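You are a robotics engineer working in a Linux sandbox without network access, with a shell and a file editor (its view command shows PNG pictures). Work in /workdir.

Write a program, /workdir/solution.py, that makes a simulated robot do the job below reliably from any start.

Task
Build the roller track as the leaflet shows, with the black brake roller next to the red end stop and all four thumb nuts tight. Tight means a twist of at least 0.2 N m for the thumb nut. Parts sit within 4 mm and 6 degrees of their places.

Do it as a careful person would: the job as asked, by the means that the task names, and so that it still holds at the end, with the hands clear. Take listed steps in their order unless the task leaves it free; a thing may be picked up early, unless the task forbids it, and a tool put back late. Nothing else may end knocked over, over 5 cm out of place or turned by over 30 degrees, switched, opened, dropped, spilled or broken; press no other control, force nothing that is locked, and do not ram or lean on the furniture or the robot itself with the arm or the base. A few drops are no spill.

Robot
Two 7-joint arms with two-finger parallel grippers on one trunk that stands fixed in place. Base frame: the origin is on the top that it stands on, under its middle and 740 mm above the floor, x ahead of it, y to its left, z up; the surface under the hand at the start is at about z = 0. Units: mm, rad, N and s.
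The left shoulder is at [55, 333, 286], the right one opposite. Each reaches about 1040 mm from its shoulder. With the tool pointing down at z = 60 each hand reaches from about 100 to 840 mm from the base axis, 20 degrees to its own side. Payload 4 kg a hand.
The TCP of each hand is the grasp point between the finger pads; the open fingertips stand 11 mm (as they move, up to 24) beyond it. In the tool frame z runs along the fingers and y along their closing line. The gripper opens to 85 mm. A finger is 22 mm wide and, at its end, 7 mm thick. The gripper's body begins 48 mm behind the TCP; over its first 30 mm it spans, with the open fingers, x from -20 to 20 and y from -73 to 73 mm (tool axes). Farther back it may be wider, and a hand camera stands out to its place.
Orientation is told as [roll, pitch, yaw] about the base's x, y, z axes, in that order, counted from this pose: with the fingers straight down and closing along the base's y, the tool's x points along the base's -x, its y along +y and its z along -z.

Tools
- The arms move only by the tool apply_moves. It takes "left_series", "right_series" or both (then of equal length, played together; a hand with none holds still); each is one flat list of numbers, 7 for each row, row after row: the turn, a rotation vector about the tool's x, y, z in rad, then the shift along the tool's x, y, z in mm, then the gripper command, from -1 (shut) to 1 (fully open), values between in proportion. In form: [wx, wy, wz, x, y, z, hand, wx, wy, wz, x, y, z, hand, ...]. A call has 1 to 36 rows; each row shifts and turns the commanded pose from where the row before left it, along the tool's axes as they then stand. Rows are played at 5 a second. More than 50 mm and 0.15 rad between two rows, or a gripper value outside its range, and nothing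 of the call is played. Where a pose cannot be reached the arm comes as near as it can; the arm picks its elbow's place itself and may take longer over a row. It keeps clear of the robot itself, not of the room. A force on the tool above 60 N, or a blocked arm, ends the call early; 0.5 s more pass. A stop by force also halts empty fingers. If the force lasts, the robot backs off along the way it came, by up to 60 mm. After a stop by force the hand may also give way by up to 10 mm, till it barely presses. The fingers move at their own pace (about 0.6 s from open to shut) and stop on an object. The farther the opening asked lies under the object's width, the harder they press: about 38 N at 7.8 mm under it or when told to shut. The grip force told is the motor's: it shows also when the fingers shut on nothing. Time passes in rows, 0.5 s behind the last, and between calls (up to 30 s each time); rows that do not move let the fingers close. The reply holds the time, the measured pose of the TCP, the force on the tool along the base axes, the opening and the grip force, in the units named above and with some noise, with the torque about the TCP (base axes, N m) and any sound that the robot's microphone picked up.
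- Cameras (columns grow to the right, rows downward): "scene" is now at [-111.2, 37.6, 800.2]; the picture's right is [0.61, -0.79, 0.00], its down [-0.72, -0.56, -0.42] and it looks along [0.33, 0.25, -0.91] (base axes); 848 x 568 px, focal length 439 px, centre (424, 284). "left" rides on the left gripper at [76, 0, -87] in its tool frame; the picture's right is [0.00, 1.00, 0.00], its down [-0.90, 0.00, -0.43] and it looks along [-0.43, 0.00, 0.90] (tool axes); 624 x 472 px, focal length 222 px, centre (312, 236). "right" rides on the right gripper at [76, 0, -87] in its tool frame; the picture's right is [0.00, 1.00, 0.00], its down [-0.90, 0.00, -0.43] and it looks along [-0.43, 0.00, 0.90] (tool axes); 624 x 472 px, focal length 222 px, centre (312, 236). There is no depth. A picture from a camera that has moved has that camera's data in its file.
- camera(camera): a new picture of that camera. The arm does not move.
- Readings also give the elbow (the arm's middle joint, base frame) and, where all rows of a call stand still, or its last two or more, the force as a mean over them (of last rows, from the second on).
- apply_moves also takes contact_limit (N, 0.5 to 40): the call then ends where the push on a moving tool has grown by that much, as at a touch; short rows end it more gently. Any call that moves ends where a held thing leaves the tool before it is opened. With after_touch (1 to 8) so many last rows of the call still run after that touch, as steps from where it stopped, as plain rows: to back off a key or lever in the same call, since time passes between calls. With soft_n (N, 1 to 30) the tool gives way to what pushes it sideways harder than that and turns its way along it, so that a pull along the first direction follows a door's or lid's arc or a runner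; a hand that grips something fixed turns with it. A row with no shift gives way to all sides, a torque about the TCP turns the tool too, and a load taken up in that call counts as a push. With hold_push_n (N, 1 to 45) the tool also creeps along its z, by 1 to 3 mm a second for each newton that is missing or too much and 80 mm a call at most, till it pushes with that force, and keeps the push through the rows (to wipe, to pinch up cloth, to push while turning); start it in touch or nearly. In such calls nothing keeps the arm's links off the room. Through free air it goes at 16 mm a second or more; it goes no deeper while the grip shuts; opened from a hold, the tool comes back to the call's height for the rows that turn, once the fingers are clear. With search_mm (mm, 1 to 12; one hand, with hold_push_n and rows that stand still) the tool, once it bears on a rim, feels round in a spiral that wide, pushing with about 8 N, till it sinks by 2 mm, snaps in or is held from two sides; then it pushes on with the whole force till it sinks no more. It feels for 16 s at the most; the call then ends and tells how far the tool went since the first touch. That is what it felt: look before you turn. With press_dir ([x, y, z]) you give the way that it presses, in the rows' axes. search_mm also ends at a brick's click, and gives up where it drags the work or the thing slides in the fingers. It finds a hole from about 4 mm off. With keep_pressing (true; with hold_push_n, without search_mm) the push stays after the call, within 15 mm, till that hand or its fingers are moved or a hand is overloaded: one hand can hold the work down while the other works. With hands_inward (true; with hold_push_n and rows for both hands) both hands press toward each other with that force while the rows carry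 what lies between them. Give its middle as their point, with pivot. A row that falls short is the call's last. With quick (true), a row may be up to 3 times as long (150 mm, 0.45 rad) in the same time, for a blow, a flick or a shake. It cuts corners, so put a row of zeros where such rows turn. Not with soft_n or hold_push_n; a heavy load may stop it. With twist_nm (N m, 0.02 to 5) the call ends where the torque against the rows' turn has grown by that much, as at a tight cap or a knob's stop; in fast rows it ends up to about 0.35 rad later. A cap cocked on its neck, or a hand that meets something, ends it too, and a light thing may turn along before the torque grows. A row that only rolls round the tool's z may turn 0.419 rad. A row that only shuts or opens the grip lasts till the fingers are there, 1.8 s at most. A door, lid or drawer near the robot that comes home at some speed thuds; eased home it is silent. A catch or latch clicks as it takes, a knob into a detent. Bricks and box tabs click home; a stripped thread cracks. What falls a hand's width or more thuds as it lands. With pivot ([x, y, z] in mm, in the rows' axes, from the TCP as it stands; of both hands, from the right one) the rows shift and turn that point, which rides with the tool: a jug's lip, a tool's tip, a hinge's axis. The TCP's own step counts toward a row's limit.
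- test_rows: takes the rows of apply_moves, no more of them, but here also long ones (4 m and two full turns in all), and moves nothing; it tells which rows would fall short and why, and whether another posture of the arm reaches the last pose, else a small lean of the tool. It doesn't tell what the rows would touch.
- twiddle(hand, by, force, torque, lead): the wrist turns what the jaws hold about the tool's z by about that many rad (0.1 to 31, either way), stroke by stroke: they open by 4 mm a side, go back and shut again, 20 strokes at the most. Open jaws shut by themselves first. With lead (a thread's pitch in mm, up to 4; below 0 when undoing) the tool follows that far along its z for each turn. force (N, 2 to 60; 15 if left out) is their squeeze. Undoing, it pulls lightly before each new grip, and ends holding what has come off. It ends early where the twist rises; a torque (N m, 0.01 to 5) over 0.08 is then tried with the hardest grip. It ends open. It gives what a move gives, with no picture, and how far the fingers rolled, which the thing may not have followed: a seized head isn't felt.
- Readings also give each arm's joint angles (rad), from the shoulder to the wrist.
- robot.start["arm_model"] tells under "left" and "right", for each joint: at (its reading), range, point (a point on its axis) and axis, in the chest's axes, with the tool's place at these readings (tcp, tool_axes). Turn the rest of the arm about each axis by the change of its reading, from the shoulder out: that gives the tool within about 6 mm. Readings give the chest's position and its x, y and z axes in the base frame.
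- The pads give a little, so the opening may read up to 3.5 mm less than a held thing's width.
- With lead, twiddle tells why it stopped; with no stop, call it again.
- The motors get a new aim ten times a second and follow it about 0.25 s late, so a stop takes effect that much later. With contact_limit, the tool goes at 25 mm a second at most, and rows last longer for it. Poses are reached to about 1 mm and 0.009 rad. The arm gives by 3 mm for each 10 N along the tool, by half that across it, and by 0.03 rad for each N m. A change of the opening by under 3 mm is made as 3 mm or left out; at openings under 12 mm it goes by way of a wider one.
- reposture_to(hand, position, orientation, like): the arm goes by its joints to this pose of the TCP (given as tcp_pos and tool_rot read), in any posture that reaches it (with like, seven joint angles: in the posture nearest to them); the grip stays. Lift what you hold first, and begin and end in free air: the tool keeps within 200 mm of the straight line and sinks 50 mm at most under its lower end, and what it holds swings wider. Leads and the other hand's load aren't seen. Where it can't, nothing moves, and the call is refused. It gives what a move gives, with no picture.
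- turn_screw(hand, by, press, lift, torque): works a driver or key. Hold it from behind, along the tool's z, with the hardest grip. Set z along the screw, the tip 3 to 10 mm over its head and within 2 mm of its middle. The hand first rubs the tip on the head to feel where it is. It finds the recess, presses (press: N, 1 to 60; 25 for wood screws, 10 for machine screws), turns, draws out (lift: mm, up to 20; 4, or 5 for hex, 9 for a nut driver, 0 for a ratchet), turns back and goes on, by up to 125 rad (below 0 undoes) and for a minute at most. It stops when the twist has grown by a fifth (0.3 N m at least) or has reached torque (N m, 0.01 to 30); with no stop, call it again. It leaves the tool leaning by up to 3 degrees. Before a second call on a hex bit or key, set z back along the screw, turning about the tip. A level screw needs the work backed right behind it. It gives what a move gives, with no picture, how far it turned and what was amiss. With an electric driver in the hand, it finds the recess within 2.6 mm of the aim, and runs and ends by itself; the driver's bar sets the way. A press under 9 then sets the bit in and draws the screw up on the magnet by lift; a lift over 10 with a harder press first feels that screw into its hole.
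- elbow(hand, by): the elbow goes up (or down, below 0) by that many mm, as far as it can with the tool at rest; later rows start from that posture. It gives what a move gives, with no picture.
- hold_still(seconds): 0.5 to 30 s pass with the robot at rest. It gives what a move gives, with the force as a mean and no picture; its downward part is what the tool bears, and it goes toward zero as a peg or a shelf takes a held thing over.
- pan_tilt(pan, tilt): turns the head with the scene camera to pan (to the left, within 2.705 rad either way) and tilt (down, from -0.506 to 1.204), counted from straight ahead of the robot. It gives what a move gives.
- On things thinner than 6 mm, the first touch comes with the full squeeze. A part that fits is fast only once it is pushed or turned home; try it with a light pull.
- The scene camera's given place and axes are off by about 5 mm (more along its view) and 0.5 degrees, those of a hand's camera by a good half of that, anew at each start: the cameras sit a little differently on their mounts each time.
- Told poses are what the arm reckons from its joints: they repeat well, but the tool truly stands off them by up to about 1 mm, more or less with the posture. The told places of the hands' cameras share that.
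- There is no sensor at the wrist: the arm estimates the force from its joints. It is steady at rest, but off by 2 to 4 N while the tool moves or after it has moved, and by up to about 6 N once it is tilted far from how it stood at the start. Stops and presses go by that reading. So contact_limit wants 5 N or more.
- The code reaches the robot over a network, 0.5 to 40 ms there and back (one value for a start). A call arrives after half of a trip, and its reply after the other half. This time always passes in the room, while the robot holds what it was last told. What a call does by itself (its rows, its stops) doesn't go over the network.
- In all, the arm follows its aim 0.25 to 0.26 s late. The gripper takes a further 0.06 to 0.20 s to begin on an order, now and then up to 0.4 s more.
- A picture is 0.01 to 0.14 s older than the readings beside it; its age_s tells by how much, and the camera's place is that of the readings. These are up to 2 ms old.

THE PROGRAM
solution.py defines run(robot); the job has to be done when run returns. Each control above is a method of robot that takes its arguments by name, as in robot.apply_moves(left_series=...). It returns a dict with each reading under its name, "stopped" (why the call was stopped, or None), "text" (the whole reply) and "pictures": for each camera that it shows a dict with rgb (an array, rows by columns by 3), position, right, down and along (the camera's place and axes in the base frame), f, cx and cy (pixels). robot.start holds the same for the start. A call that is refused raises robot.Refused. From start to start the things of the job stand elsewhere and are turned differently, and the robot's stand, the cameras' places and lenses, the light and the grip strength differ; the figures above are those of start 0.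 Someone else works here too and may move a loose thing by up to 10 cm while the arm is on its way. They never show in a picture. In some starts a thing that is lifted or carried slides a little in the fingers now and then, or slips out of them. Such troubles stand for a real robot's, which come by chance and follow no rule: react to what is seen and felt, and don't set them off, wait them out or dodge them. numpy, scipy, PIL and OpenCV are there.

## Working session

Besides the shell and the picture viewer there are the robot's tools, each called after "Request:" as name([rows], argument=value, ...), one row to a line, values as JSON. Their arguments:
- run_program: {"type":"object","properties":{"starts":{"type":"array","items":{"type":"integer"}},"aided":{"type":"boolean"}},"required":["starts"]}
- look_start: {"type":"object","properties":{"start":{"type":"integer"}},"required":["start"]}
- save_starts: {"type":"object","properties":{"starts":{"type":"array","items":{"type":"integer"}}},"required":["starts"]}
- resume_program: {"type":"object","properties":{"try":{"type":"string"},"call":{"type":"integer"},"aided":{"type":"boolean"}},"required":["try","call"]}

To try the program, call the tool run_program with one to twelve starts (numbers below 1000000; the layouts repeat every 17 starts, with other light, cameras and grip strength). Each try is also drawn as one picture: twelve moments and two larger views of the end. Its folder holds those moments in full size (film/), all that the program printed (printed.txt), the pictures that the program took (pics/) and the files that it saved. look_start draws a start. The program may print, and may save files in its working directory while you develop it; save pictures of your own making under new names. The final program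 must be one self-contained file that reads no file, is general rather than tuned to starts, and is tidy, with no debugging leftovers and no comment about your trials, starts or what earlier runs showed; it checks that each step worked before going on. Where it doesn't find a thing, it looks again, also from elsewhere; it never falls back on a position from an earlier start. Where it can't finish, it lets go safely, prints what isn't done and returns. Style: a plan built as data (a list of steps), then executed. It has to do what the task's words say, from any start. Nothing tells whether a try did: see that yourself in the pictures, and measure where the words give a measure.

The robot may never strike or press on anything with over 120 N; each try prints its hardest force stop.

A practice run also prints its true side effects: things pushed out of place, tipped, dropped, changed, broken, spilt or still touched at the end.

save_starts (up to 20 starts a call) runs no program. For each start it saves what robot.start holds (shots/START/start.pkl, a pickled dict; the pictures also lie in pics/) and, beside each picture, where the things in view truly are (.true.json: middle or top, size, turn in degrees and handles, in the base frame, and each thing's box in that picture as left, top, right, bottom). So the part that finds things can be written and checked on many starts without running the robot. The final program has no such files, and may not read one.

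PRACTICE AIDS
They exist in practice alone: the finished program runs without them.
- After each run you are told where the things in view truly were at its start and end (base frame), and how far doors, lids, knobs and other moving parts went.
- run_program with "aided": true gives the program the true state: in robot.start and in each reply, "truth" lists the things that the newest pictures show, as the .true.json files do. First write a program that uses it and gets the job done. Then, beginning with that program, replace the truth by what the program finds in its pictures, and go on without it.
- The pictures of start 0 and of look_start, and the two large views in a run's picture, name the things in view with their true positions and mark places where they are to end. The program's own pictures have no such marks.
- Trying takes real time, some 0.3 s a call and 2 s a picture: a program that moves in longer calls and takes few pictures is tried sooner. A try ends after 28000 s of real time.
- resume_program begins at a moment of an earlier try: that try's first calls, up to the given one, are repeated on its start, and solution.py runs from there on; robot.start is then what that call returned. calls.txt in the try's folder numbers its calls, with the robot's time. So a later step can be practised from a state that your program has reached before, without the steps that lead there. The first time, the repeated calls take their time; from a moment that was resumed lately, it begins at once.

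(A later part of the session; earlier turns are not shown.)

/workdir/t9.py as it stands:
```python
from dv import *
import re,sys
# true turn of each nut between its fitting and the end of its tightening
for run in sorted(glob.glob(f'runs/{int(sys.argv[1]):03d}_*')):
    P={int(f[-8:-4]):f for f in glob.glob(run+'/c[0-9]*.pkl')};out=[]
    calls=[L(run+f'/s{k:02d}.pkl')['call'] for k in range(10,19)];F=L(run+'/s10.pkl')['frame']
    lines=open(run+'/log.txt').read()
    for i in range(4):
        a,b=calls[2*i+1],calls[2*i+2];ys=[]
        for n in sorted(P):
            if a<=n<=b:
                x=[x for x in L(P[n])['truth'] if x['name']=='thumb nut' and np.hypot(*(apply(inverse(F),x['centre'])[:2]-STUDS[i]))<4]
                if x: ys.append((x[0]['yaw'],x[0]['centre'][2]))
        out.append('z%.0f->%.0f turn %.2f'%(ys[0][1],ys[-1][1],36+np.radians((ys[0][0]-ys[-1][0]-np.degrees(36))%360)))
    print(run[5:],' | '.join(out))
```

Request:
run_program(starts=[63,64,65,66,67,68,69,70], aided=true)

```text
start 63: the program ran to its end; ended at 961 s after 521 calls; force stops 0; side effects: none; picture: runs/052_start63/film.png
truly, at the start (base frame, mm): track roller middle [262.0, 946.0, 22.0], turned 110.0 degrees; track roller middle [277.0, 906.0, 22.0], turned 110.0 degrees; track roller middle [307.0, 825.0, 22.0], turned 110.0 degrees; track roller middle [321.0, 785.0, 22.0], turned 110.0 degrees; brake roller middle [290.0, 871.0, 22.0], turned 110.0 degrees; end stop middle [407.0, 172.0, 26.0], turned 156.0 degrees; guide rail middle [438.0, 514.0, 16.0], turned -96.0 degrees; guide rail middle [383.0, 312.0, 16.0], turned 0.0 degrees; thumb nut middle [40.0, 183.0, 8.0], turned 7.0 degrees; thumb nut middle [191.0, 99.0, 8.0],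 turned -12.0 degrees; thumb nut middle [200.0, 194.0, 8.0], turned 81.0 degrees; thumb nut middle [247.0, 257.0, 8.0], turned 62.0 degrees; network card middle [380.0, 0.0, 26.0], turned -90.0 degrees; roll guide middle [285.0, 25.0, 27.0], turned -90.0 degrees; roll guide middle [285.0, -25.0, 27.0], turned -90.0 degrees; narrow label roll middle [405.0, -155.0, 37.0], turned 0.0 degrees
truly, at the end (base frame, mm): track roller middle [306.0, 496.0, 30.0], turned 90.0 degrees; track roller middle [304.0, 546.0, 30.0], turned 90.0 degrees; track roller middle [305.0, 596.0, 30.0], turned 90.0 degrees; track roller middle [305.0, 646.0, 30.0], turned 90.0 degrees; brake roller middle [304.0, 445.0, 30.0], turned 90.0 degrees; end stop middle [305.0, 405.0, 40.0], turned 90.0 degrees; guide rail middle [237.0, 521.0, 56.0], turned 90.0 degrees; guide rail middle [373.0, 519.0, 56.0], turned -90.0 degrees; thumb nut middle [373.0, 368.0, 56.0], turned -82.0 degrees; thumb nut middle [237.0, 368.0, 56.0], turned -59.0 degrees; thumb nut middle [373.0, 672.0, 56.0], turned -30.0 degrees; thumb nut middle [237.0, 672.0, 56.0], turned -73.0 degrees; battery pack middle [225.0, -630.0, 28.0], turned -90.0 degrees; spare printer cover middle [375.0, -595.0, 32.0], turned -90.0 degrees; bearing clip middle [215.0, -570.0, 9.0], turned -90.0 degrees; bearing clip middle [215.0, -515.0, 9.0], turned -90.0 degrees
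The track is built.

start 64: the program ran to its end; ended at 877 s after 511 calls; force stops 0; side effects: none; picture: runs/052_start64/film.png
truly, at the start (base frame, mm): track roller middle [296.0, 422.0, 22.0], turned 99.0 degrees; track roller middle [303.0, 380.0, 22.0], turned 99.0 degrees; track roller middle [317.0, 295.0, 22.0], turned 99.0 degrees; track roller middle [324.0, 253.0, 22.0], turned 99.0 degrees; brake roller middle [309.0, 343.0, 22.0], turned 99.0 degrees; end stop middle [410.0, -323.0, 26.0], turned -91.0 degrees; guide rail middle [217.0, -187.0, 16.0], turned -4.0 degrees; guide rail middle [351.0, -252.0, 16.0], turned -2.0 degrees; thumb nut middle [12.0, -216.0, 8.0], turned -61.0 degrees; thumb nut middle [145.0, -283.0, 8.0], turned 163.0 degrees; thumb nut middle [161.0, -351.0, 8.0], turned 99.0 degrees; thumb nut middle [265.0, -345.0, 8.0], turned 106.0 degrees; leaflet middle [559.0, 61.0, 133.0], turned -89.0 degrees; roller rest middle [310.0, 340.0, 6.0], turned -81.0 degrees
truly, at the end (base frame, mm): track roller middle [255.0, -4.0, 30.0], turned 90.0 degrees; track roller middle [254.0, 45.0, 30.0], turned 90.0 degrees; track roller middle [254.0, 146.0, 30.0], turned 90.0 degrees; track roller middle [254.0, 95.0, 30.0], turned 90.0 degrees; brake roller middle [254.0, -55.0, 30.0], turned 90.0 degrees; end stop middle [255.0, -95.0, 40.0], turned -90.0 degrees; guide rail middle [187.0, 21.0, 56.0], turned 90.0 degrees; guide rail middle [323.0, 21.0, 56.0], turned 90.0 degrees; thumb nut middle [323.0, -132.0, 56.0], turned -95.0 degrees; thumb nut middle [187.0, -132.0, 56.0], turned 98.0 degrees; thumb nut middle [323.0, 172.0, 56.0], turned -56.0 degrees; thumb nut middle [187.0, 172.0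, 56.0], turned 18.0 degrees; purple route label middle [216.0, 767.0, 75.0], turned -90.0 degrees; label dispenser middle [251.0, 828.0, 38.0], turned -90.0 degrees; platen roller middle [179.0, -653.0, 17.0], turned 0.0 degrees; print head middle [255.0, -655.0, 19.0], turned -90.0 degrees
The track is built.

start 65: the program ran to its end; ended at 854 s after 519 calls; force stops 0; side effects: none; picture: runs/052_start65/film.png
truly, at the start (base frame, mm): track roller middle [117.0, 216.0, 22.0], turned 102.0 degrees; track roller middle [126.0, 174.0, 22.0], turned 102.0 degrees; track roller middle [144.0, 90.0, 22.0], turned 102.0 degrees; track roller middle [153.0, 48.0, 22.0], turned 102.0 degrees; brake roller middle [133.0, 138.0, 22.0], turned 102.0 degrees; end stop middle [653.0, -329.0, 26.0], turned -40.0 degrees; guide rail middle [339.0, -387.0, 16.0], turned 28.0 degrees; guide rail middle [521.0, -323.0, 16.0], turned 45.0 degrees; thumb nut middle [566.0, -449.0, 8.0], turned 157.0 degrees; thumb nut middle [401.0, -558.0, 8.0], turned 169.0 degrees; thumb nut middle [499.0, -440.0, 8.0], turned 15.0 degrees; thumb nut middle [680.0, -424.0, 8.0], turned -176.0 degrees; leaflet middle [523.0, 67.0, 133.0], turned -45.0 degrees; peel bar middle [601.0, -594.0, 14.0], turned -45.0 degrees; roll guide middle [643.0, -523.0, 27.0], turned -45.0 degrees; roll guide middle [679.0, -559.0, 27.0], turned -45.0 degrees
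truly, at the end (base frame, mm): track roller middle [325.0, -177.0, 30.0], turned 135.0 degrees; track roller middle [290.0, -141.0, 30.0], turned 135.0 degrees; track roller middle [255.0, -106.0, 30.0], turned 135.0 degrees; track roller middle [219.0, -70.0, 30.0], turned 135.0 degrees; brake roller middle [360.0, -212.0, 30.0], turned 135.0 degrees; end stop middle [389.0, -241.0, 40.0], turned -45.0 degrees; guide rail middle [260.0, -207.0, 56.0], turned -45.0 degrees; guide rail middle [356.0, -111.0, 56.0], turned 135.0 degrees; thumb nut middle [152.0, -100.0, 56.0], turned -137.0 degrees; thumb nut middle [367.0, -315.0, 56.0], turned 167.0 degrees; thumb nut middle [248.0, -4.0, 56.0], turned 39.0 degrees; thumb nut middle [463.0, -218.0, 56.0], turned -179.0 degrees
fit thumb nut 4: stopped in row 15 (right hand): the held thing left the tool; the commanded pose is now the measured one
fit thumb nut 4: the fingers did not get the thumb nut
The track is built.

start 66: the program ran to its end; ended at 822 s after 489 calls; force stops 0; side effects: none; picture: runs/052_start66/film.png
truly, at the start (base frame, mm): track roller middle [107.0, 209.0, 22.0], turned 136.0 degrees; track roller middle [138.0, 179.0, 22.0], turned 136.0 degrees; track roller middle [200.0, 119.0, 22.0], turned 136.0 degrees; track roller middle [231.0, 89.0, 22.0], turned 136.0 degrees; brake roller middle [165.0, 153.0, 22.0], turned 136.0 degrees; end stop middle [733.0, -306.0, 26.0], turned -6.0 degrees; guide rail middle [370.0, -397.0, 16.0], turned -140.0 degrees; guide rail middle [565.0, -322.0, 16.0], turned 45.0 degrees; thumb nut middle [347.0, -503.0, 8.0], turned -36.0 degrees; thumb nut middle [523.0, -599.0, 8.0], turned 96.0 degrees; thumb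 nut middle [525.0, -467.0, 8.0], turned 140.0 degrees; thumb nut middle [649.0, -364.0, 8.0], turned -166.0 degrees; leaflet middle [515.0, 77.0, 133.0], turned -45.0 degrees; peel bar middle [601.0, -594.0, 14.0], turned -45.0 degrees; roll guide middle [643.0, -523.0, 27.0], turned -45.0 degrees; roll guide middle [679.0, -559.0, 27.0], turned -45.0 degrees
truly, at the end (base frame, mm): track roller middle [324.0, -177.0, 30.0], turned -45.0 degrees; track roller middle [289.0, -142.0, 30.0], turned -45.0 degrees; track roller middle [255.0, -106.0, 30.0], turned 135.0 degrees; track roller middle [220.0, -70.0, 30.0], turned 135.0 degrees; brake roller middle [360.0, -212.0, 30.0], turned 135.0 degrees; end stop middle [389.0, -241.0, 40.0], turned -45.0 degrees; guide rail middle [260.0, -207.0, 56.0], turned 135.0 degrees; guide rail middle [356.0, -111.0, 56.0], turned 135.0 degrees; thumb nut middle [367.0, -315.0, 56.0], turned -88.0 degrees; thumb nut middle [248.0, -4.0, 56.0], turned 135.0 degrees; thumb nut middle [152.0, -100.0, 56.0], turned 109.0 degrees; thumb nut middle [463.0, -218.0, 56.0], turned 167.0 degrees
The track is built.

start 67: the program ran to its end; ended at 829 s after 481 calls; force stops 0; side effects: none; picture: runs/052_start67/film.png
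truly, at the start (base frame, mm): track roller middle [440.0, 378.0, 22.0], turned 70.0 degrees; track roller middle [425.0, 338.0, 22.0], turned 70.0 degrees; track roller middle [396.0, 257.0, 22.0], turned 70.0 degrees; track roller middle [381.0, 217.0, 22.0], turned 70.0 degrees; brake roller middle [412.0, 303.0, 22.0], turned 70.0 degrees; end stop middle [542.0, -380.0, 26.0], turned -85.0 degrees; guide rail middle [302.0, -225.0, 16.0], turned -174.0 degrees; guide rail middle [387.0, -293.0, 16.0], turned -1.0 degrees; thumb nut middle [158.0, -363.0, 8.0], turned -101.0 degrees; thumb nut middle [207.0, -460.0, 8.0], turned 120.0 degrees; thumb nut middle [213.0, -396.0, 8.0], turned 89.0 degrees; thumb nut middle [388.0, -413.0, 8.0], turned 38.0 degrees; roller rest middle [411.0, 300.0, 6.0], turned -110.0 degrees; leaflet middle [611.0, -45.0, 133.0], turned -89.0 degrees; network card middle [380.0, -550.0, 26.0], turned -90.0 degrees; roll guide middle [285.0, -525.0, 27.0], turned -90.0 degrees
truly, at the end (base frame, mm): track roller middle [306.0, -55.0, 30.0], turned 90.0 degrees; track roller middle [305.0, -5.0, 30.0], turned 90.0 degrees; track roller middle [305.0, 45.0, 30.0], turned 90.0 degrees; track roller middle [306.0, 95.0, 30.0], turned 90.0 degrees; brake roller middle [305.0, -105.0, 30.0], turned 90.0 degrees; end stop middle [305.0, -144.0, 40.0], turned -90.0 degrees; guide rail middle [237.0, -29.0, 56.0], turned -90.0 degrees; guide rail middle [374.0, -29.0, 56.0], turned -90.0 degrees; thumb nut middle [373.0, -182.0, 56.0], turned -114.0 degrees; thumb nut middle [373.0, 122.0, 56.0], turned 18.0 degrees; thumb nut middle [237.0, -182.0, 56.0], turned 32.0 degrees; thumb nut middle [237.0, 122.0, 56.0], turned 49.0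 degrees; purple route label middle [266.0, 717.0, 75.0], turned -90.0 degrees; yellow route label middle [266.0, 656.0, 75.0], turned -90.0 degrees; label dispenser middle [301.0, 778.0, 38.0], turned -90.0 degrees; narrow label roll middle [405.0, -705.0, 37.0], turned 0.0 degrees
The track is built.

start 68: the program ran to its end; ended at 823 s after 480 calls; force stops 0; side effects: none; picture: runs/052_start68/film.png
truly, at the start (base frame, mm): track roller middle [188.0, 785.0, 22.0], turned 118.0 degrees; track roller middle [208.0, 747.0, 22.0], turned 118.0 degrees; track roller middle [248.0, 670.0, 22.0], turned 118.0 degrees; track roller middle [268.0, 632.0, 22.0], turned 118.0 degrees; brake roller middle [226.0, 713.0, 22.0], turned 118.0 degrees; end stop middle [462.0, 21.0, 26.0], turned -160.0 degrees; guide rail middle [445.0, 307.0, 16.0], turned 95.0 degrees; guide rail middle [203.0, 133.0, 16.0], turned -15.0 degrees; thumb nut middle [210.0, -33.0, 8.0], turned 0.0 degrees; thumb nut middle [98.0, 32.0, 8.0], turned 36.0 degrees; thumb nut middle [200.0, 41.0, 8.0], turned -43.0 degrees; thumb nut middle [347.0, 27.0, 8.0], turned 11.0 degrees; roll guide middle [285.0, -125.0, 27.0], turned -90.0 degrees; network card middle [380.0, -150.0, 26.0], turned -90.0 degrees; roll guide middle [285.0, -175.0, 27.0], turned -90.0 degrees; peel bar middle [205.0, -145.0, 14.0], turned -90.0 degrees
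truly, at the end (base frame, mm): track roller middle [305.0, 396.0, 30.0], turned 90.0 degrees; track roller middle [305.0, 346.0, 30.0], turned 90.0 degrees; track roller middle [305.0, 445.0, 30.0], turned 90.0 degrees; track roller middle [305.0, 496.0, 30.0], turned 90.0 degrees; brake roller middle [305.0, 295.0, 30.0], turned 90.0 degrees; end stop middle [305.0, 255.0, 40.0], turned -90.0 degrees; guide rail middle [236.0, 371.0, 56.0], turned 90.0 degrees; guide rail middle [374.0, 369.0, 56.0], turned -90.0 degrees; thumb nut middle [237.0, 218.0, 56.0], turned -96.0 degrees; thumb nut middle [373.0, 218.0, 56.0], turned -81.0 degrees; thumb nut middle [373.0, 522.0, 56.0], turned -72.0 degrees; thumb nut middle [237.0, 522.0, 56.0], turned 53.0 degrees; spare printer cover middle [375.0, -745.0, 32.0], turned -90.0 degrees; battery pack middle [225.0, -780.0, 28.0], turned -90.0 degrees; bearing clip middle [215.0, -665.0, 9.0], turned -90.0 degrees; bearing clip middle [215.0, -720.0, 9.0], turned -90.0 degrees
The track is built.

start 69: the program ran to its end; ended at 847 s after 519 calls; force stops 0; side effects: none; picture: runs/052_start69/film.png
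truly, at the start (base frame, mm): track roller middle [195.0, 293.0, 22.0], turned 128.0 degrees; track roller middle [222.0, 259.0, 22.0], turned 128.0 degrees; track roller middle [275.0, 191.0, 22.0], turned 128.0 degrees; track roller middle [301.0, 157.0, 22.0], turned 128.0 degrees; brake roller middle [245.0, 229.0, 22.0], turned 128.0 degrees; end stop middle [390.0, -455.0, 26.0], turned -90.0 degrees; guide rail middle [340.0, -345.0, 16.0], turned 0.0 degrees; guide rail middle [361.0, -405.0, 16.0], turned 5.0 degrees; thumb nut middle [281.0, -558.0, 8.0], turned -59.0 degrees; thumb nut middle [271.0, -484.0, 8.0], turned 89.0 degrees; thumb nut middle [224.0, -502.0, 8.0], turned -28.0 degrees; leaflet middle [581.0, -93.0, 133.0], turned -99.0 degrees; network card middle [380.0, -650.0, 26.0], turned -90.0 degrees; roll guide middle [285.0, -625.0, 27.0], turned -90.0 degrees; roll guide middle [285.0, -675.0, 27.0], turned -90.0 degrees; narrow label roll middle [405.0, -805.0, 37.0], turned 0.0 degrees
truly, at the end (base frame, mm): track roller middle [305.0, -154.0, 30.0], turned 90.0 degrees; track roller middle [304.0, -104.0, 30.0], turned 90.0 degrees; track roller middle [306.0, -55.0, 30.0], turned 90.0 degrees; track roller middle [305.0, -5.0, 30.0], turned 90.0 degrees; brake roller middle [306.0, -205.0, 30.0], turned 90.0 degrees; end stop middle [305.0, -244.0, 40.0], turned -90.0 degrees; guide rail middle [236.0, -129.0, 56.0], turned 90.0 degrees; guide rail middle [374.0, -129.0, 56.0], turned 90.0 degrees; thumb nut middle [373.0, -282.0, 56.0], turned -165.0 degrees; thumb nut middle [237.0, 22.0, 56.0], turned -17.0 degrees; thumb nut middle [373.0, 22.0, 56.0], turned -26.0 degrees; thumb nut middle [237.0, -282.0, 56.0],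 turned -74.0 degrees; purple route label middle [266.0, 617.0, 75.0], turned -90.0 degrees; yellow route label middle [266.0, 556.0, 75.0], turned -90.0 degrees; label dispenser middle [301.0, 678.0, 38.0], turned -90.0 degrees; platen roller middle [229.0, -802.0, 17.0], turned 0.0 degrees
fit guide rail 1: the fingers did not get the guide rail
fit guide rail 2: stopped in row 6 (right hand): the held thing left the tool; the commanded pose is now the measured one
The track is built.

start 70: the program ran to its end; ended at 1020 s after 545 calls; force stops 0; side effects: none; picture: runs/052_start70/film.png
truly, at the start (base frame, mm): track roller middle [286.0, 671.0, 22.0], turned 116.0 degrees; track roller middle [305.0, 633.0, 22.0], turned 116.0 degrees; track roller middle [342.0, 555.0, 22.0], turned 116.0 degrees; track roller middle [360.0, 516.0, 22.0], turned 116.0 degrees; brake roller middle [321.0, 599.0, 22.0], turned 116.0 degrees; end stop middle [430.0, -91.0, 26.0], turned -87.0 degrees; guide rail middle [328.0, 53.0, 16.0], turned 4.0 degrees; guide rail middle [340.0, 3.0, 16.0], turned 0.0 degrees; thumb nut middle [32.0, 107.0, 8.0], turned -178.0 degrees; thumb nut middle [98.0, -151.0, 8.0], turned -50.0 degrees; thumb nut middle [305.0, -68.0, 8.0], turned 62.0 degrees; thumb nut middle [224.0, -142.0, 8.0], turned -173.0 degrees; roller rest middle [322.0, 596.0, 6.0], turned -64.0 degrees; leaflet middle [576.0, 383.0, 133.0], turned -86.0 degrees; roll guide middle [285.0, -225.0, 27.0], turned -90.0 degrees; network card middle [380.0, -250.0, 26.0], turned -90.0 degrees
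truly, at the end (base frame, mm): track roller middle [304.0, 246.0, 30.0], turned 90.0 degrees; track roller middle [305.0, 296.0, 30.0], turned 90.0 degrees; track roller middle [305.0, 346.0, 30.0], turned 90.0 degrees; track roller middle [305.0, 396.0, 30.0], turned 90.0 degrees; brake roller middle [306.0, 196.0, 30.0], turned 90.0 degrees; end stop middle [305.0, 155.0, 40.0], turned -90.0 degrees; guide rail middle [237.0, 271.0, 56.0], turned 90.0 degrees; guide rail middle [373.0, 269.0, 56.0], turned -90.0 degrees; thumb nut middle [373.0, 118.0, 56.0], turned -175.0 degrees; thumb nut middle [237.0, 118.0, 56.0], turned -131.0 degrees; thumb nut middle [373.0, 422.0, 56.0], turned 50.0 degrees; thumb nut middle [237.0, 422.0, 56.0], turned -174.0 degrees; spare printer base middle [301.0, -620.0, 28.0], turned -90.0 degrees; bearing clip middle [215.0, -765.0, 9.0], turned -90.0 degrees; spare printer cover middle [375.0, -845.0, 32.0], turned -90.0 degrees; bearing clip middle [215.0, -820.0, 9.0], turned -90.0 degrees
The track is built.
```

```bash
cd /workdir && python3 t9.py 52; wc -l src/*.py; awk 'length>120{print FILENAME": "FNR}' src/*.py
```

```text
052_start63 z62->56 turn 38.48 | z62->56 turn 38.52 | z62->56 turn 38.48 | z62->56 turn 38.48
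052_start64 z62->56 turn 38.47 | z62->56 turn 38.41 | z62->56 turn 38.47 | z62->56 turn 38.54
052_start65 z62->56 turn 38.52 | z62->56 turn 38.54 | z62->56 turn 38.55 | z62->56 turn 38.50
052_start66 z62->56 turn 38.57 | z62->56 turn 38.54 | z62->56 turn 38.57 | z62->56 turn 38.61
052_start67 z62->56 turn 38.71 | z62->56 turn 38.71 | z62->56 turn 38.73 | z62->56 turn 38.68
052_start68 z62->56 turn 38.61 | z62->56 turn 38.57 | z62->56 turn 38.59 | z62->56 turn 38.61
052_start69 z62->56 turn 38.52 | z62->56 turn 38.52 | z62->56 turn 38.55 | z62->56 turn 38.50
052_start70 z62->56 turn 38.38 | z62->56 turn 38.41 | z62->56 turn 38.43 | z62->56 turn 38.43
   98 src/10_base.py
  166 src/15_shapes.py
  130 src/20_view.py
  111 src/30_search.py
  184 src/40_fit.py
   62 src/45_room.py
  335 src/50_arm.py
  807 src/60_job.py
 1893 total
```

```bash
cd /workdir && cat src/10_base.py src/15_shapes.py src/20_view.py
```

```text
"""Build the roller track: rollers, brake roller, end stop, guide rails and thumb nuts.

The frame is found in the pictures and serves to calibrate each hand's camera. Each part is then
measured where it lies, again in the fingers, and once more in its place. Units: mm, rad, N.
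"""
from collections import defaultdict, deque
from contextlib import suppress
from dataclasses import dataclass, replace
from functools import cached_property
from itertools import islice, product

import cv2
import numpy as np
from scipy.sparse.csgraph import dijkstra
from scipy.spatial.transform import Rotation

HANDS = ("left", "right")
UP = np.array([0.0, 0.0, 1.0])
TOOL_DOWN = np.diag([-1.0, 1.0, -1.0])


class Trouble(Exception):
    """A step did not work out."""


# ---------------------------------------------------------------- poses

def turn(vector):
    return cv2.Rodrigues(np.asarray(vector, float))[0]


def turn_vector(matrix):
    return Rotation.from_matrix(matrix).as_rotvec()


def wrap(angle):
    return (angle + np.pi) % (2 * np.pi) - np.pi


def pose(position, rotation=np.eye(3)):
    matrix = np.eye(4)
    matrix[:3, :3], matrix[:3, 3] = rotation, position
    return matrix


def flat_pose(x, y, z, yaw=0.0):
    return pose([x, y, z], turn(UP * yaw))


def pitched(angle):
    return pose([0, 0, 0], turn([0, angle, 0]))


def tool_pose(x, y, z, yaw, lean=0.0):
    """Fingers down. The camera's side is opposite to yaw; lean swings it over the fingers."""
    return pose([x, y, z], turn(UP * yaw) @ turn([0, lean, 0]) @ TOOL_DOWN)


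def inverse(matrix):
    return pose(-matrix[:3, :3].T @ matrix[:3, 3], matrix[:3, :3].T)


def apply(matrix, points):
    return np.asarray(points, float) @ matrix[:3, :3].T + matrix[:3, 3]


def nudge(step):
    """The pose of a shift and a turn, given as six numbers."""
    return pose(step[:3], turn(step[3:6]))


def raised(matrix, by):
    return pose(UP * by) @ matrix


def heading(matrix):
    """Direction of the pose's x axis in plan."""
    return np.arctan2(matrix[1, 0], matrix[0, 0])


def tool_yaw(matrix):
    return np.arctan2(-matrix[..., 0, 1], matrix[..., 1, 1])


def apart(a, b):
    """Distance of two poses in plan."""
    return np.hypot(*(a[:2, 3] - b[:2, 3]))


def angle_between(a, b):
    return np.linalg.norm(turn_vector(a[:3, :3].T @ b[:3, :3]))


def ride(poses, points):
    """The points as each of several poses carries them."""
    return points @ np.swapaxes(poses[:, :3, :3], 1, 2) + poses[:, None, :3, 3]


# ---------------------------------------------------------------- the kit (mm)

def box(x0, x1, y0, y1, z0, z1):
    return np.array([[x, y, z] for x in (x0, x1) for y in (y0, y1) for z in (z0, z1)], float)


def rod(radius, start, end, axis):
    """Corners of a cylinder along the x (0) or z (2) axis."""
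    angles = np.linspace(0, 2 * np.pi, 32, endpoint=False)
    rim = radius * np.stack([np.cos(angles), np.sin(angles)], 1)
    return np.vstack([np.insert(rim, axis, at, 1) for at in (start, end)])


def grid(xs, ys, zs):
    return np.array([[x, y, z] for x in xs for y in ys for z in zs], float)


# The frame's x runs toward the end stop; its origin is on the table.
BAR_Y, BAR_TOP, BAR_END = 69.0, 40.0, 169.5
SLOTS = (-125.0, -75.0, -25.0, 25.0, 75.0, 115.0)
STUD_X, STUD_Y, STUD_TOP = 152.0, 68.0, 62.0
STUDS = [(x, y) for x in (-STUD_X, STUD_X) for y in (-STUD_Y, STUD_Y)]
TEETH = list(zip([-BAR_END] + [x + 5.2 for x in SLOTS], [x - 5.2 for x in SLOTS] + [BAR_END]))
FRAME_TOPS = [box(x0, x1, y - 10, y + 10, BAR_TOP, BAR_TOP)[::2]
              for x0, x1 in TEETH for y in (-BAR_Y, BAR_Y)]
FRAME_BLOCKS = [*[box(-BAR_END, BAR_END, y - 10, y + 10, 0, BAR_TOP) for y in (-BAR_Y, BAR_Y)],
                *[box(x - 12, x + 12, -BAR_Y, BAR_Y, 0, 8) for x in (-155, 155)],
                *[box(x - 12, x + 12, y - 9, y + 9, 0, 6) for x in (-98, 98) for y in (-88, 88)],
                *[box(x - 8, x + 8, y - 8, y + 8, 0, STUD_TOP) for x, y in STUDS]]


def frame_model(_):
    return [("metal", FRAME_TOPS, [])]


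def stud_model(_):
    shank = np.vstack([rod(2.8, 50, STUD_TOP - 3, 2), rod(1.4, STUD_TOP, STUD_TOP, 2)])
    return [("neutral", [shank], [rod(4, 48, 48, 2)])]


@dataclass(frozen=True, eq=False)
class Part:
    """A kind of part in one way of lying. Its origin is its middle, its x runs along it and its z is up."""
    name: str
    colour: str
    solids: list         # what shows of it in that colour
    half: tuple          # half length, width and height of its body
    levels: tuple        # heights of its middle where it may lie: first on the table, then on the frame
    held_width: float
    opening: float       # of the fingers on their way to it
    tip_level: float     # of the fingertips when they hold it
    offsets: tuple = (0,)    # of the grip along it, toward the hand's camera; the first is the best
    leans: tuple = (0.0, -0.2, 0.2, -0.4, 0.4)
    symmetry: int = 2        # equal positions in a full turn
    upright: "Part" = None   # if it has fallen over: the kind that it is
    tipped: float = 0.0      # rad by which a nut has fallen over, about its y

    def model(self, eye):
        """(colour, solids, solids that hide them) for a camera at eye, in the part's axes."""
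        if self is NUT:
            return [(self.colour, self.solids, [rod(13.4, -8, -4, 2)]), ("brass", [rod(5.55, 8, 8, 2)], [])]
        if self.tipped and apply(pitched(-self.tipped), eye)[2] > 0.4 * np.linalg.norm(eye):
            return [(self.colour, self.solids, []), ("brass", [apply(pitched(self.tipped), rod(5.55, 5, 5, 2))], [])]
        if self in ROLLERS and abs(eye[0]) > self.half[0] + 2:
            face = [rod(14, *[np.copysign(self.half[0], eye[0])] * 2, 0)]
            return [(self.colour, self.solids, face), ("not_" + self.colour, face, [])]
        return [(self.colour, self.solids, [])]

    @cached_property
    def body(self):
        _, width, height = self.half
        return self.solids + [rod(width, -height, height, 2)] * (self is NUT)

    @cached_property
    def spheres(self):
        """Rows of x, y, z and radius that cover it."""
        length = 0 if NUT in (self, self.upright) else max(self.half[0] - 8, 62)
        return np.array([[x, 0, 0, max(self.half[1:])] for x in np.linspace(-length, length, int(length / 12) + 2)])

    @cached_property
    def turns(self):
        return np.array([flat_pose(0, 0, 0, 2 * np.pi * k / self.symmetry) for k in range(self.symmetry)])

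    def grip(self, offset, lean):
        """The tool's pose in the part's axes."""
        return (tool_pose(-offset, 0, self.tip_level + 6 + 9 * abs(np.sin(lean)), 0, lean)
                @ flat_pose(0, 0, 6 - finger_tip(self.held_width)))

    @cached_property
    def grips(self):
        """All grips that differ, each with its cost."""
        return [(flat_pose(0, 0, 0, yaw) @ self.grip(offset, lean), 0.5 * rank + 2.5 * abs(lean))
                for rank, offset in enumerate(self.offsets) for lean in self.leans
                for yaw in ((0, np.pi) if self.symmetry == 1 else (0,))]


def on_its_side(part, offset):
    """A long part that has fallen over; the fingers take it by its top and its foot."""
    length, width, height = part.half
    return Part(part.name, part.colour, [apply(ON_SIDE, solid) for solid in part.solids], (length, height, width),
                (width, BAR_TOP + width), 2 * height - 0.5, 2 * height + 14, 2 - width, (offset,),
                symmetry=1, upright=part)


def tipped_nut(angle, level):
    """A nut that has fallen over; its origin is the middle of its knurled wheel, at that level."""
    solids = [apply(pitched(angle), solid) for solid in (rod(13.3, -5, 5, 2), rod(7.5, -11, -5, 2))]
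    return replace(NUT, colour="dark", solids=solids, half=(13, 13, level), levels=(level, 40 + level, 15), opening=40,
                   tip_level=max(1.5 - level, -9), leans=(-0.3, -0.45, 0.7), upright=NUT, tipped=angle)


ON_SIDE = nudge([0, 0, 0, np.pi / 2, 0, 0])
ROLLER = Part("track roller", "blue", [rod(13.9, -53.6, 53.6, 0)], (53.6, 14, 14), (20, 32, 48), 28, 33.5, -8)
BRAKE = replace(ROLLER, name="brake roller", colour="black")
ROLLERS = (ROLLER, BRAKE)
STOP = Part("end stop", "red", [box(-55.3, 55.3, -8, 8, -26, 24.7), box(-72, 72, -4, 4, -14, -1.3)],
            (55, 8, 26), (26, 40, 56), 16, 28, 3)
RAIL = Part("guide rail", "yellow",
            [box(-165.3, 165.3, -10.5, 10.5, -16, -8.2), box(-107.6, 107.6, -5.5, 5.5, -9, 15.5)],
            (165, 10, 16), (16, 56, 72), 12, 24, -4, offsets=(55, 78, 30))
NUT = Part("thumb nut", "nut", [rod(13.4, 8, 8, 2)], (13, 13, 8), (8, 48, 62, 16), 26, 36, -4, symmetry=16)
UPSIDE_DOWN = tipped_nut(np.pi, 5)
ON_ITS_RIM = replace(tipped_nut(np.pi / 2, 13.3), symmetry=1)
FALLEN = [on_its_side(STOP, 30), on_its_side(RAIL, 55), UPSIDE_DOWN, ON_ITS_RIM]

# The hand camera in the tool's axes, as it is meant to be mounted.
MOUNT = pose([76.2, 0, -86.5], turn([0, -0.4448, 0]) @ turn([0, 0, np.pi / 2]))
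UPPER_ARM, FOREARM, WRIST = 420.8, 314.3, 309.5    # from the shoulder to the elbow, to the wrist, to the TCP
# Rows of x, y, z and radius that cover the gripper's body, its camera and the wrist.
BODY = np.array([[0, 0, -z, 47] for z in range(100, 320, 40)] + [[80, 0, -97, 28], [48, 0, -112, 30]]
                + [[0, -46, -76, 23], [0, 46, -76, 23], [45, -18, -165, 34], [45, 18, -165, 34]], float)


def finger_tip(width):
    """How far the fingertips stand beyond the TCP."""
    return np.sqrt(57.5 ** 2 - (width / 2 - 5.7) ** 2) - 33


def gripper_solids(width):
    half, tip = width / 2, finger_tip(width)
    solids = [box(-38, 38, -22, 22, -80, -66), box(-30, 30, -38, 38, -80, -64)]
    for side in (-1, 1):
        def link(x, y0, y1, z0, z1):
            return box(-x, x, side * y0, side * y1, z0, z1)
        solids += [link(11.5, half - 0.5, half + 8, tip - 38, tip + 0.5),
                   np.vstack([link(14, half, half + 12, tip - 34, tip - 30),
                              link(14, half, half + 32, tip - 57, tip - 46)]),
                   np.vstack([link(20, half, half + 14, tip - 46, tip - 39), link(20, 6, 22, -78, -76)]),
                   np.vstack([link(14, half + 10, half + 32, tip - 57, tip - 46), link(14, 25, 69, -88, -66)])]
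    return solids


def finger_points(width):
    """Points on the underside of the fingers and their links."""
    half, tip = width / 2, finger_tip(width)
    rows = ((11, 0, 0), (11, 7, 0), (6, 15, 6), (11, 7, 16), (14, 12, 30), (14, 22, 38), (14, 32, 46))
    return np.vstack([grid((-x, 0, x), (-half - y, half + y), [tip - z]) for x, y, z in rows])


def hand_spheres(width):
    """Spheres that cover the whole hand."""
    half, tip = width / 2, finger_tip(width)
    rows = ((4, 9, 12), (4, 28, 12), (15, 51, 19))
    return np.vstack([BODY, [[0, side * (half + y), tip - z, radius] for y, z, radius in rows for side in (-1, 1)]])


# ---------------------------------------------------------------- pictures

HUES = {"blue": (-1, 0, 1), "not_blue": (1, 0, -1), "yellow": (1, 0, -1), "red": (1, -1, 0)}


def ramp(value, low, high):
    return np.clip((value - low) / (high - low), 0, 1)


class View:
    """A picture with its camera's pose and with colour maps that take the green mat as reference."""

    def __init__(self, picture, tcp=None, width=None, mount=MOUNT):
        """A hand's picture comes with the TCP's position, the opening and the camera's true mount."""
        axes = Rotation.from_matrix(np.stack([picture[name] for name in ("right", "down", "along")], 1))
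        self.camera, self.tool, self.width = pose(picture["position"], axes.as_matrix()), None, width
        if tcp is not None:
            self.tool = pose(tcp, axes.as_matrix() @ MOUNT[:3, :3].T)
            self.camera = self.tool @ mount
        self.focal = picture["f"]
        self.centre = np.array([picture["cx"], picture["cy"]]) - 0.5
        self.rgb = np.asarray(picture["rgb"], np.float32)
        self.shape = self.rgb.shape[:2]
        self.sights = [self]  # with any picture from beside it that adds depth
        self.found = {}       # part: where it lies in this picture
        self.outdated = []    # places that a later picture has shown

    def project(self, points, camera=None):
        local = apply(inverse(self.camera if camera is None else camera), points)
        return self.centre + self.focal * local[..., :2] / np.maximum(local[..., 2:], 1e-3)

    def on_level(self, pixels, z):
        plane = (np.asarray(pixels, float) - self.centre) / self.focal
        ray = np.concatenate([plane, np.ones_like(plane[..., :1])], -1) @ self.camera[:3, :3].T
        return self.camera[:3, 3] + ray * (z - self.camera[2, 3]) / np.minimum(ray[..., 2:], -1e-3)

    @staticmethod
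    def sample(image, pixels):
        """Bilinear values at an array (rows, columns, 2) of pixels; zero outside the picture."""
        pixels = np.clip(pixels, -9, 9999).astype(np.float32)
        return cv2.remap(image, pixels[..., 0], pixels[..., 1], cv2.INTER_LINEAR)

    def values(self, image, points):
        return self.sample(image, self.project(points)[None])[0]

    @cached_property
    def smooth(self):
        return cv2.GaussianBlur(self.rgb, (0, 0), 0.7)

    @cached_property
    def tones(self):
        """Logarithmic redness, blueness and brightness; all three are zero on the mat."""
        log = np.log(self.smooth + 4)
        tones = np.stack([log[..., 0] - log[..., 1], log[..., 2] - log[..., 1], log[..., 1]], -1)
        few = tones[::3, ::3].reshape(-1, 3)
        mat = np.array([-0.29, -0.12, 4.7])
        for spread in ([0.13, 0.13, 1.0], [0.06, 0.06, 0.8], [0.05, 0.05, 0.7]):
            near = (np.abs(few - mat) < spread).all(1)
            if near.sum() > 200:
                mat = np.median(few[near], 0)
        return np.moveaxis(tones - mat.astype(np.float32), -1, 0)

    @cached_property
    def free(self):
        """One where the gripper does not hide the scene."""
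        free = np.ones(self.shape, np.float32)
        if self.tool is not None:
            for solid in gripper_solids(self.width):
                hull = cv2.convexHull(self.project(apply(self.tool, solid)).astype(np.float32))
                cv2.fillConvexPoly(free, np.round(hull).astype(np.int32), 0)
        return free

    @cached_property
    def mat(self):
        red, blue, light = self.tones
        return ramp(np.hypot(red, blue), 0.19, 0.11) * ramp(light, -1.6, -1.2)

    @cached_property
    def neutral(self):
        red, blue, _ = self.tones
        return ramp(np.hypot(red - 0.24, blue - 0.16), 0.21, 0.12)

    @cached_property
    def metal(self):
        return self.neutral * ramp(self.tones[2], -0.7, -0.4)

    @cached_property
    def black(self):
        return self.neutral * ramp(self.tones[2], -0.15, -0.5)

    @cached_property
    def yellow(self):
        red, blue, _ = self.tones
        return ramp(blue, -0.2, -0.5) * ramp(red, 0.85, 0.65) * ramp(red, 0.1, 0.25)

    @cached_property
    def red(self):
        return ramp(self.tones[0], 0.6, 0.9)

    @cached_property
    def blue(self):
        return ramp(self.tones[1], 0.33, 0.5) * ramp(self.tones[0], 0.3, 0.15)

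    @cached_property
    def nut(self):
        return self.neutral * ramp(self.tones[2], 0.5, 0.1)

    @cached_property
    def dark(self):
        """All of a nut: its shaded faces take on the mat's hue."""
        return np.maximum(self.black, ramp(self.tones[2], -0.85, -1.15) * (1 - self.red) * (1 - self.blue))

    @cached_property
    def brass(self):
        """Small spots only: wood has much the same hue."""
        red, blue, light = self.tones
        brass = ramp(blue - 0.3 * ramp(light, 0.3, 0.7), 0.02, -0.2) * ramp(red, 0.15, 0.3)
        return brass * (cv2.dilate(cv2.erode(brass, np.ones((23, 23))), np.ones((27, 27))) < 0.4)

    def colour(self, name):
        return 1 - getattr(self, name[4:]) if name.startswith("not_") else getattr(self, name)

    @staticmethod
    def contrast(name, inside, outside):
        """Strength of an edge of that colour. Strong colours go by hue alone, which shadows don't mislead."""
        if name not in HUES:
            return np.linalg.norm(inside - outside, axis=-1)
        return np.maximum((inside - outside) @ HUES[name], 0)
```

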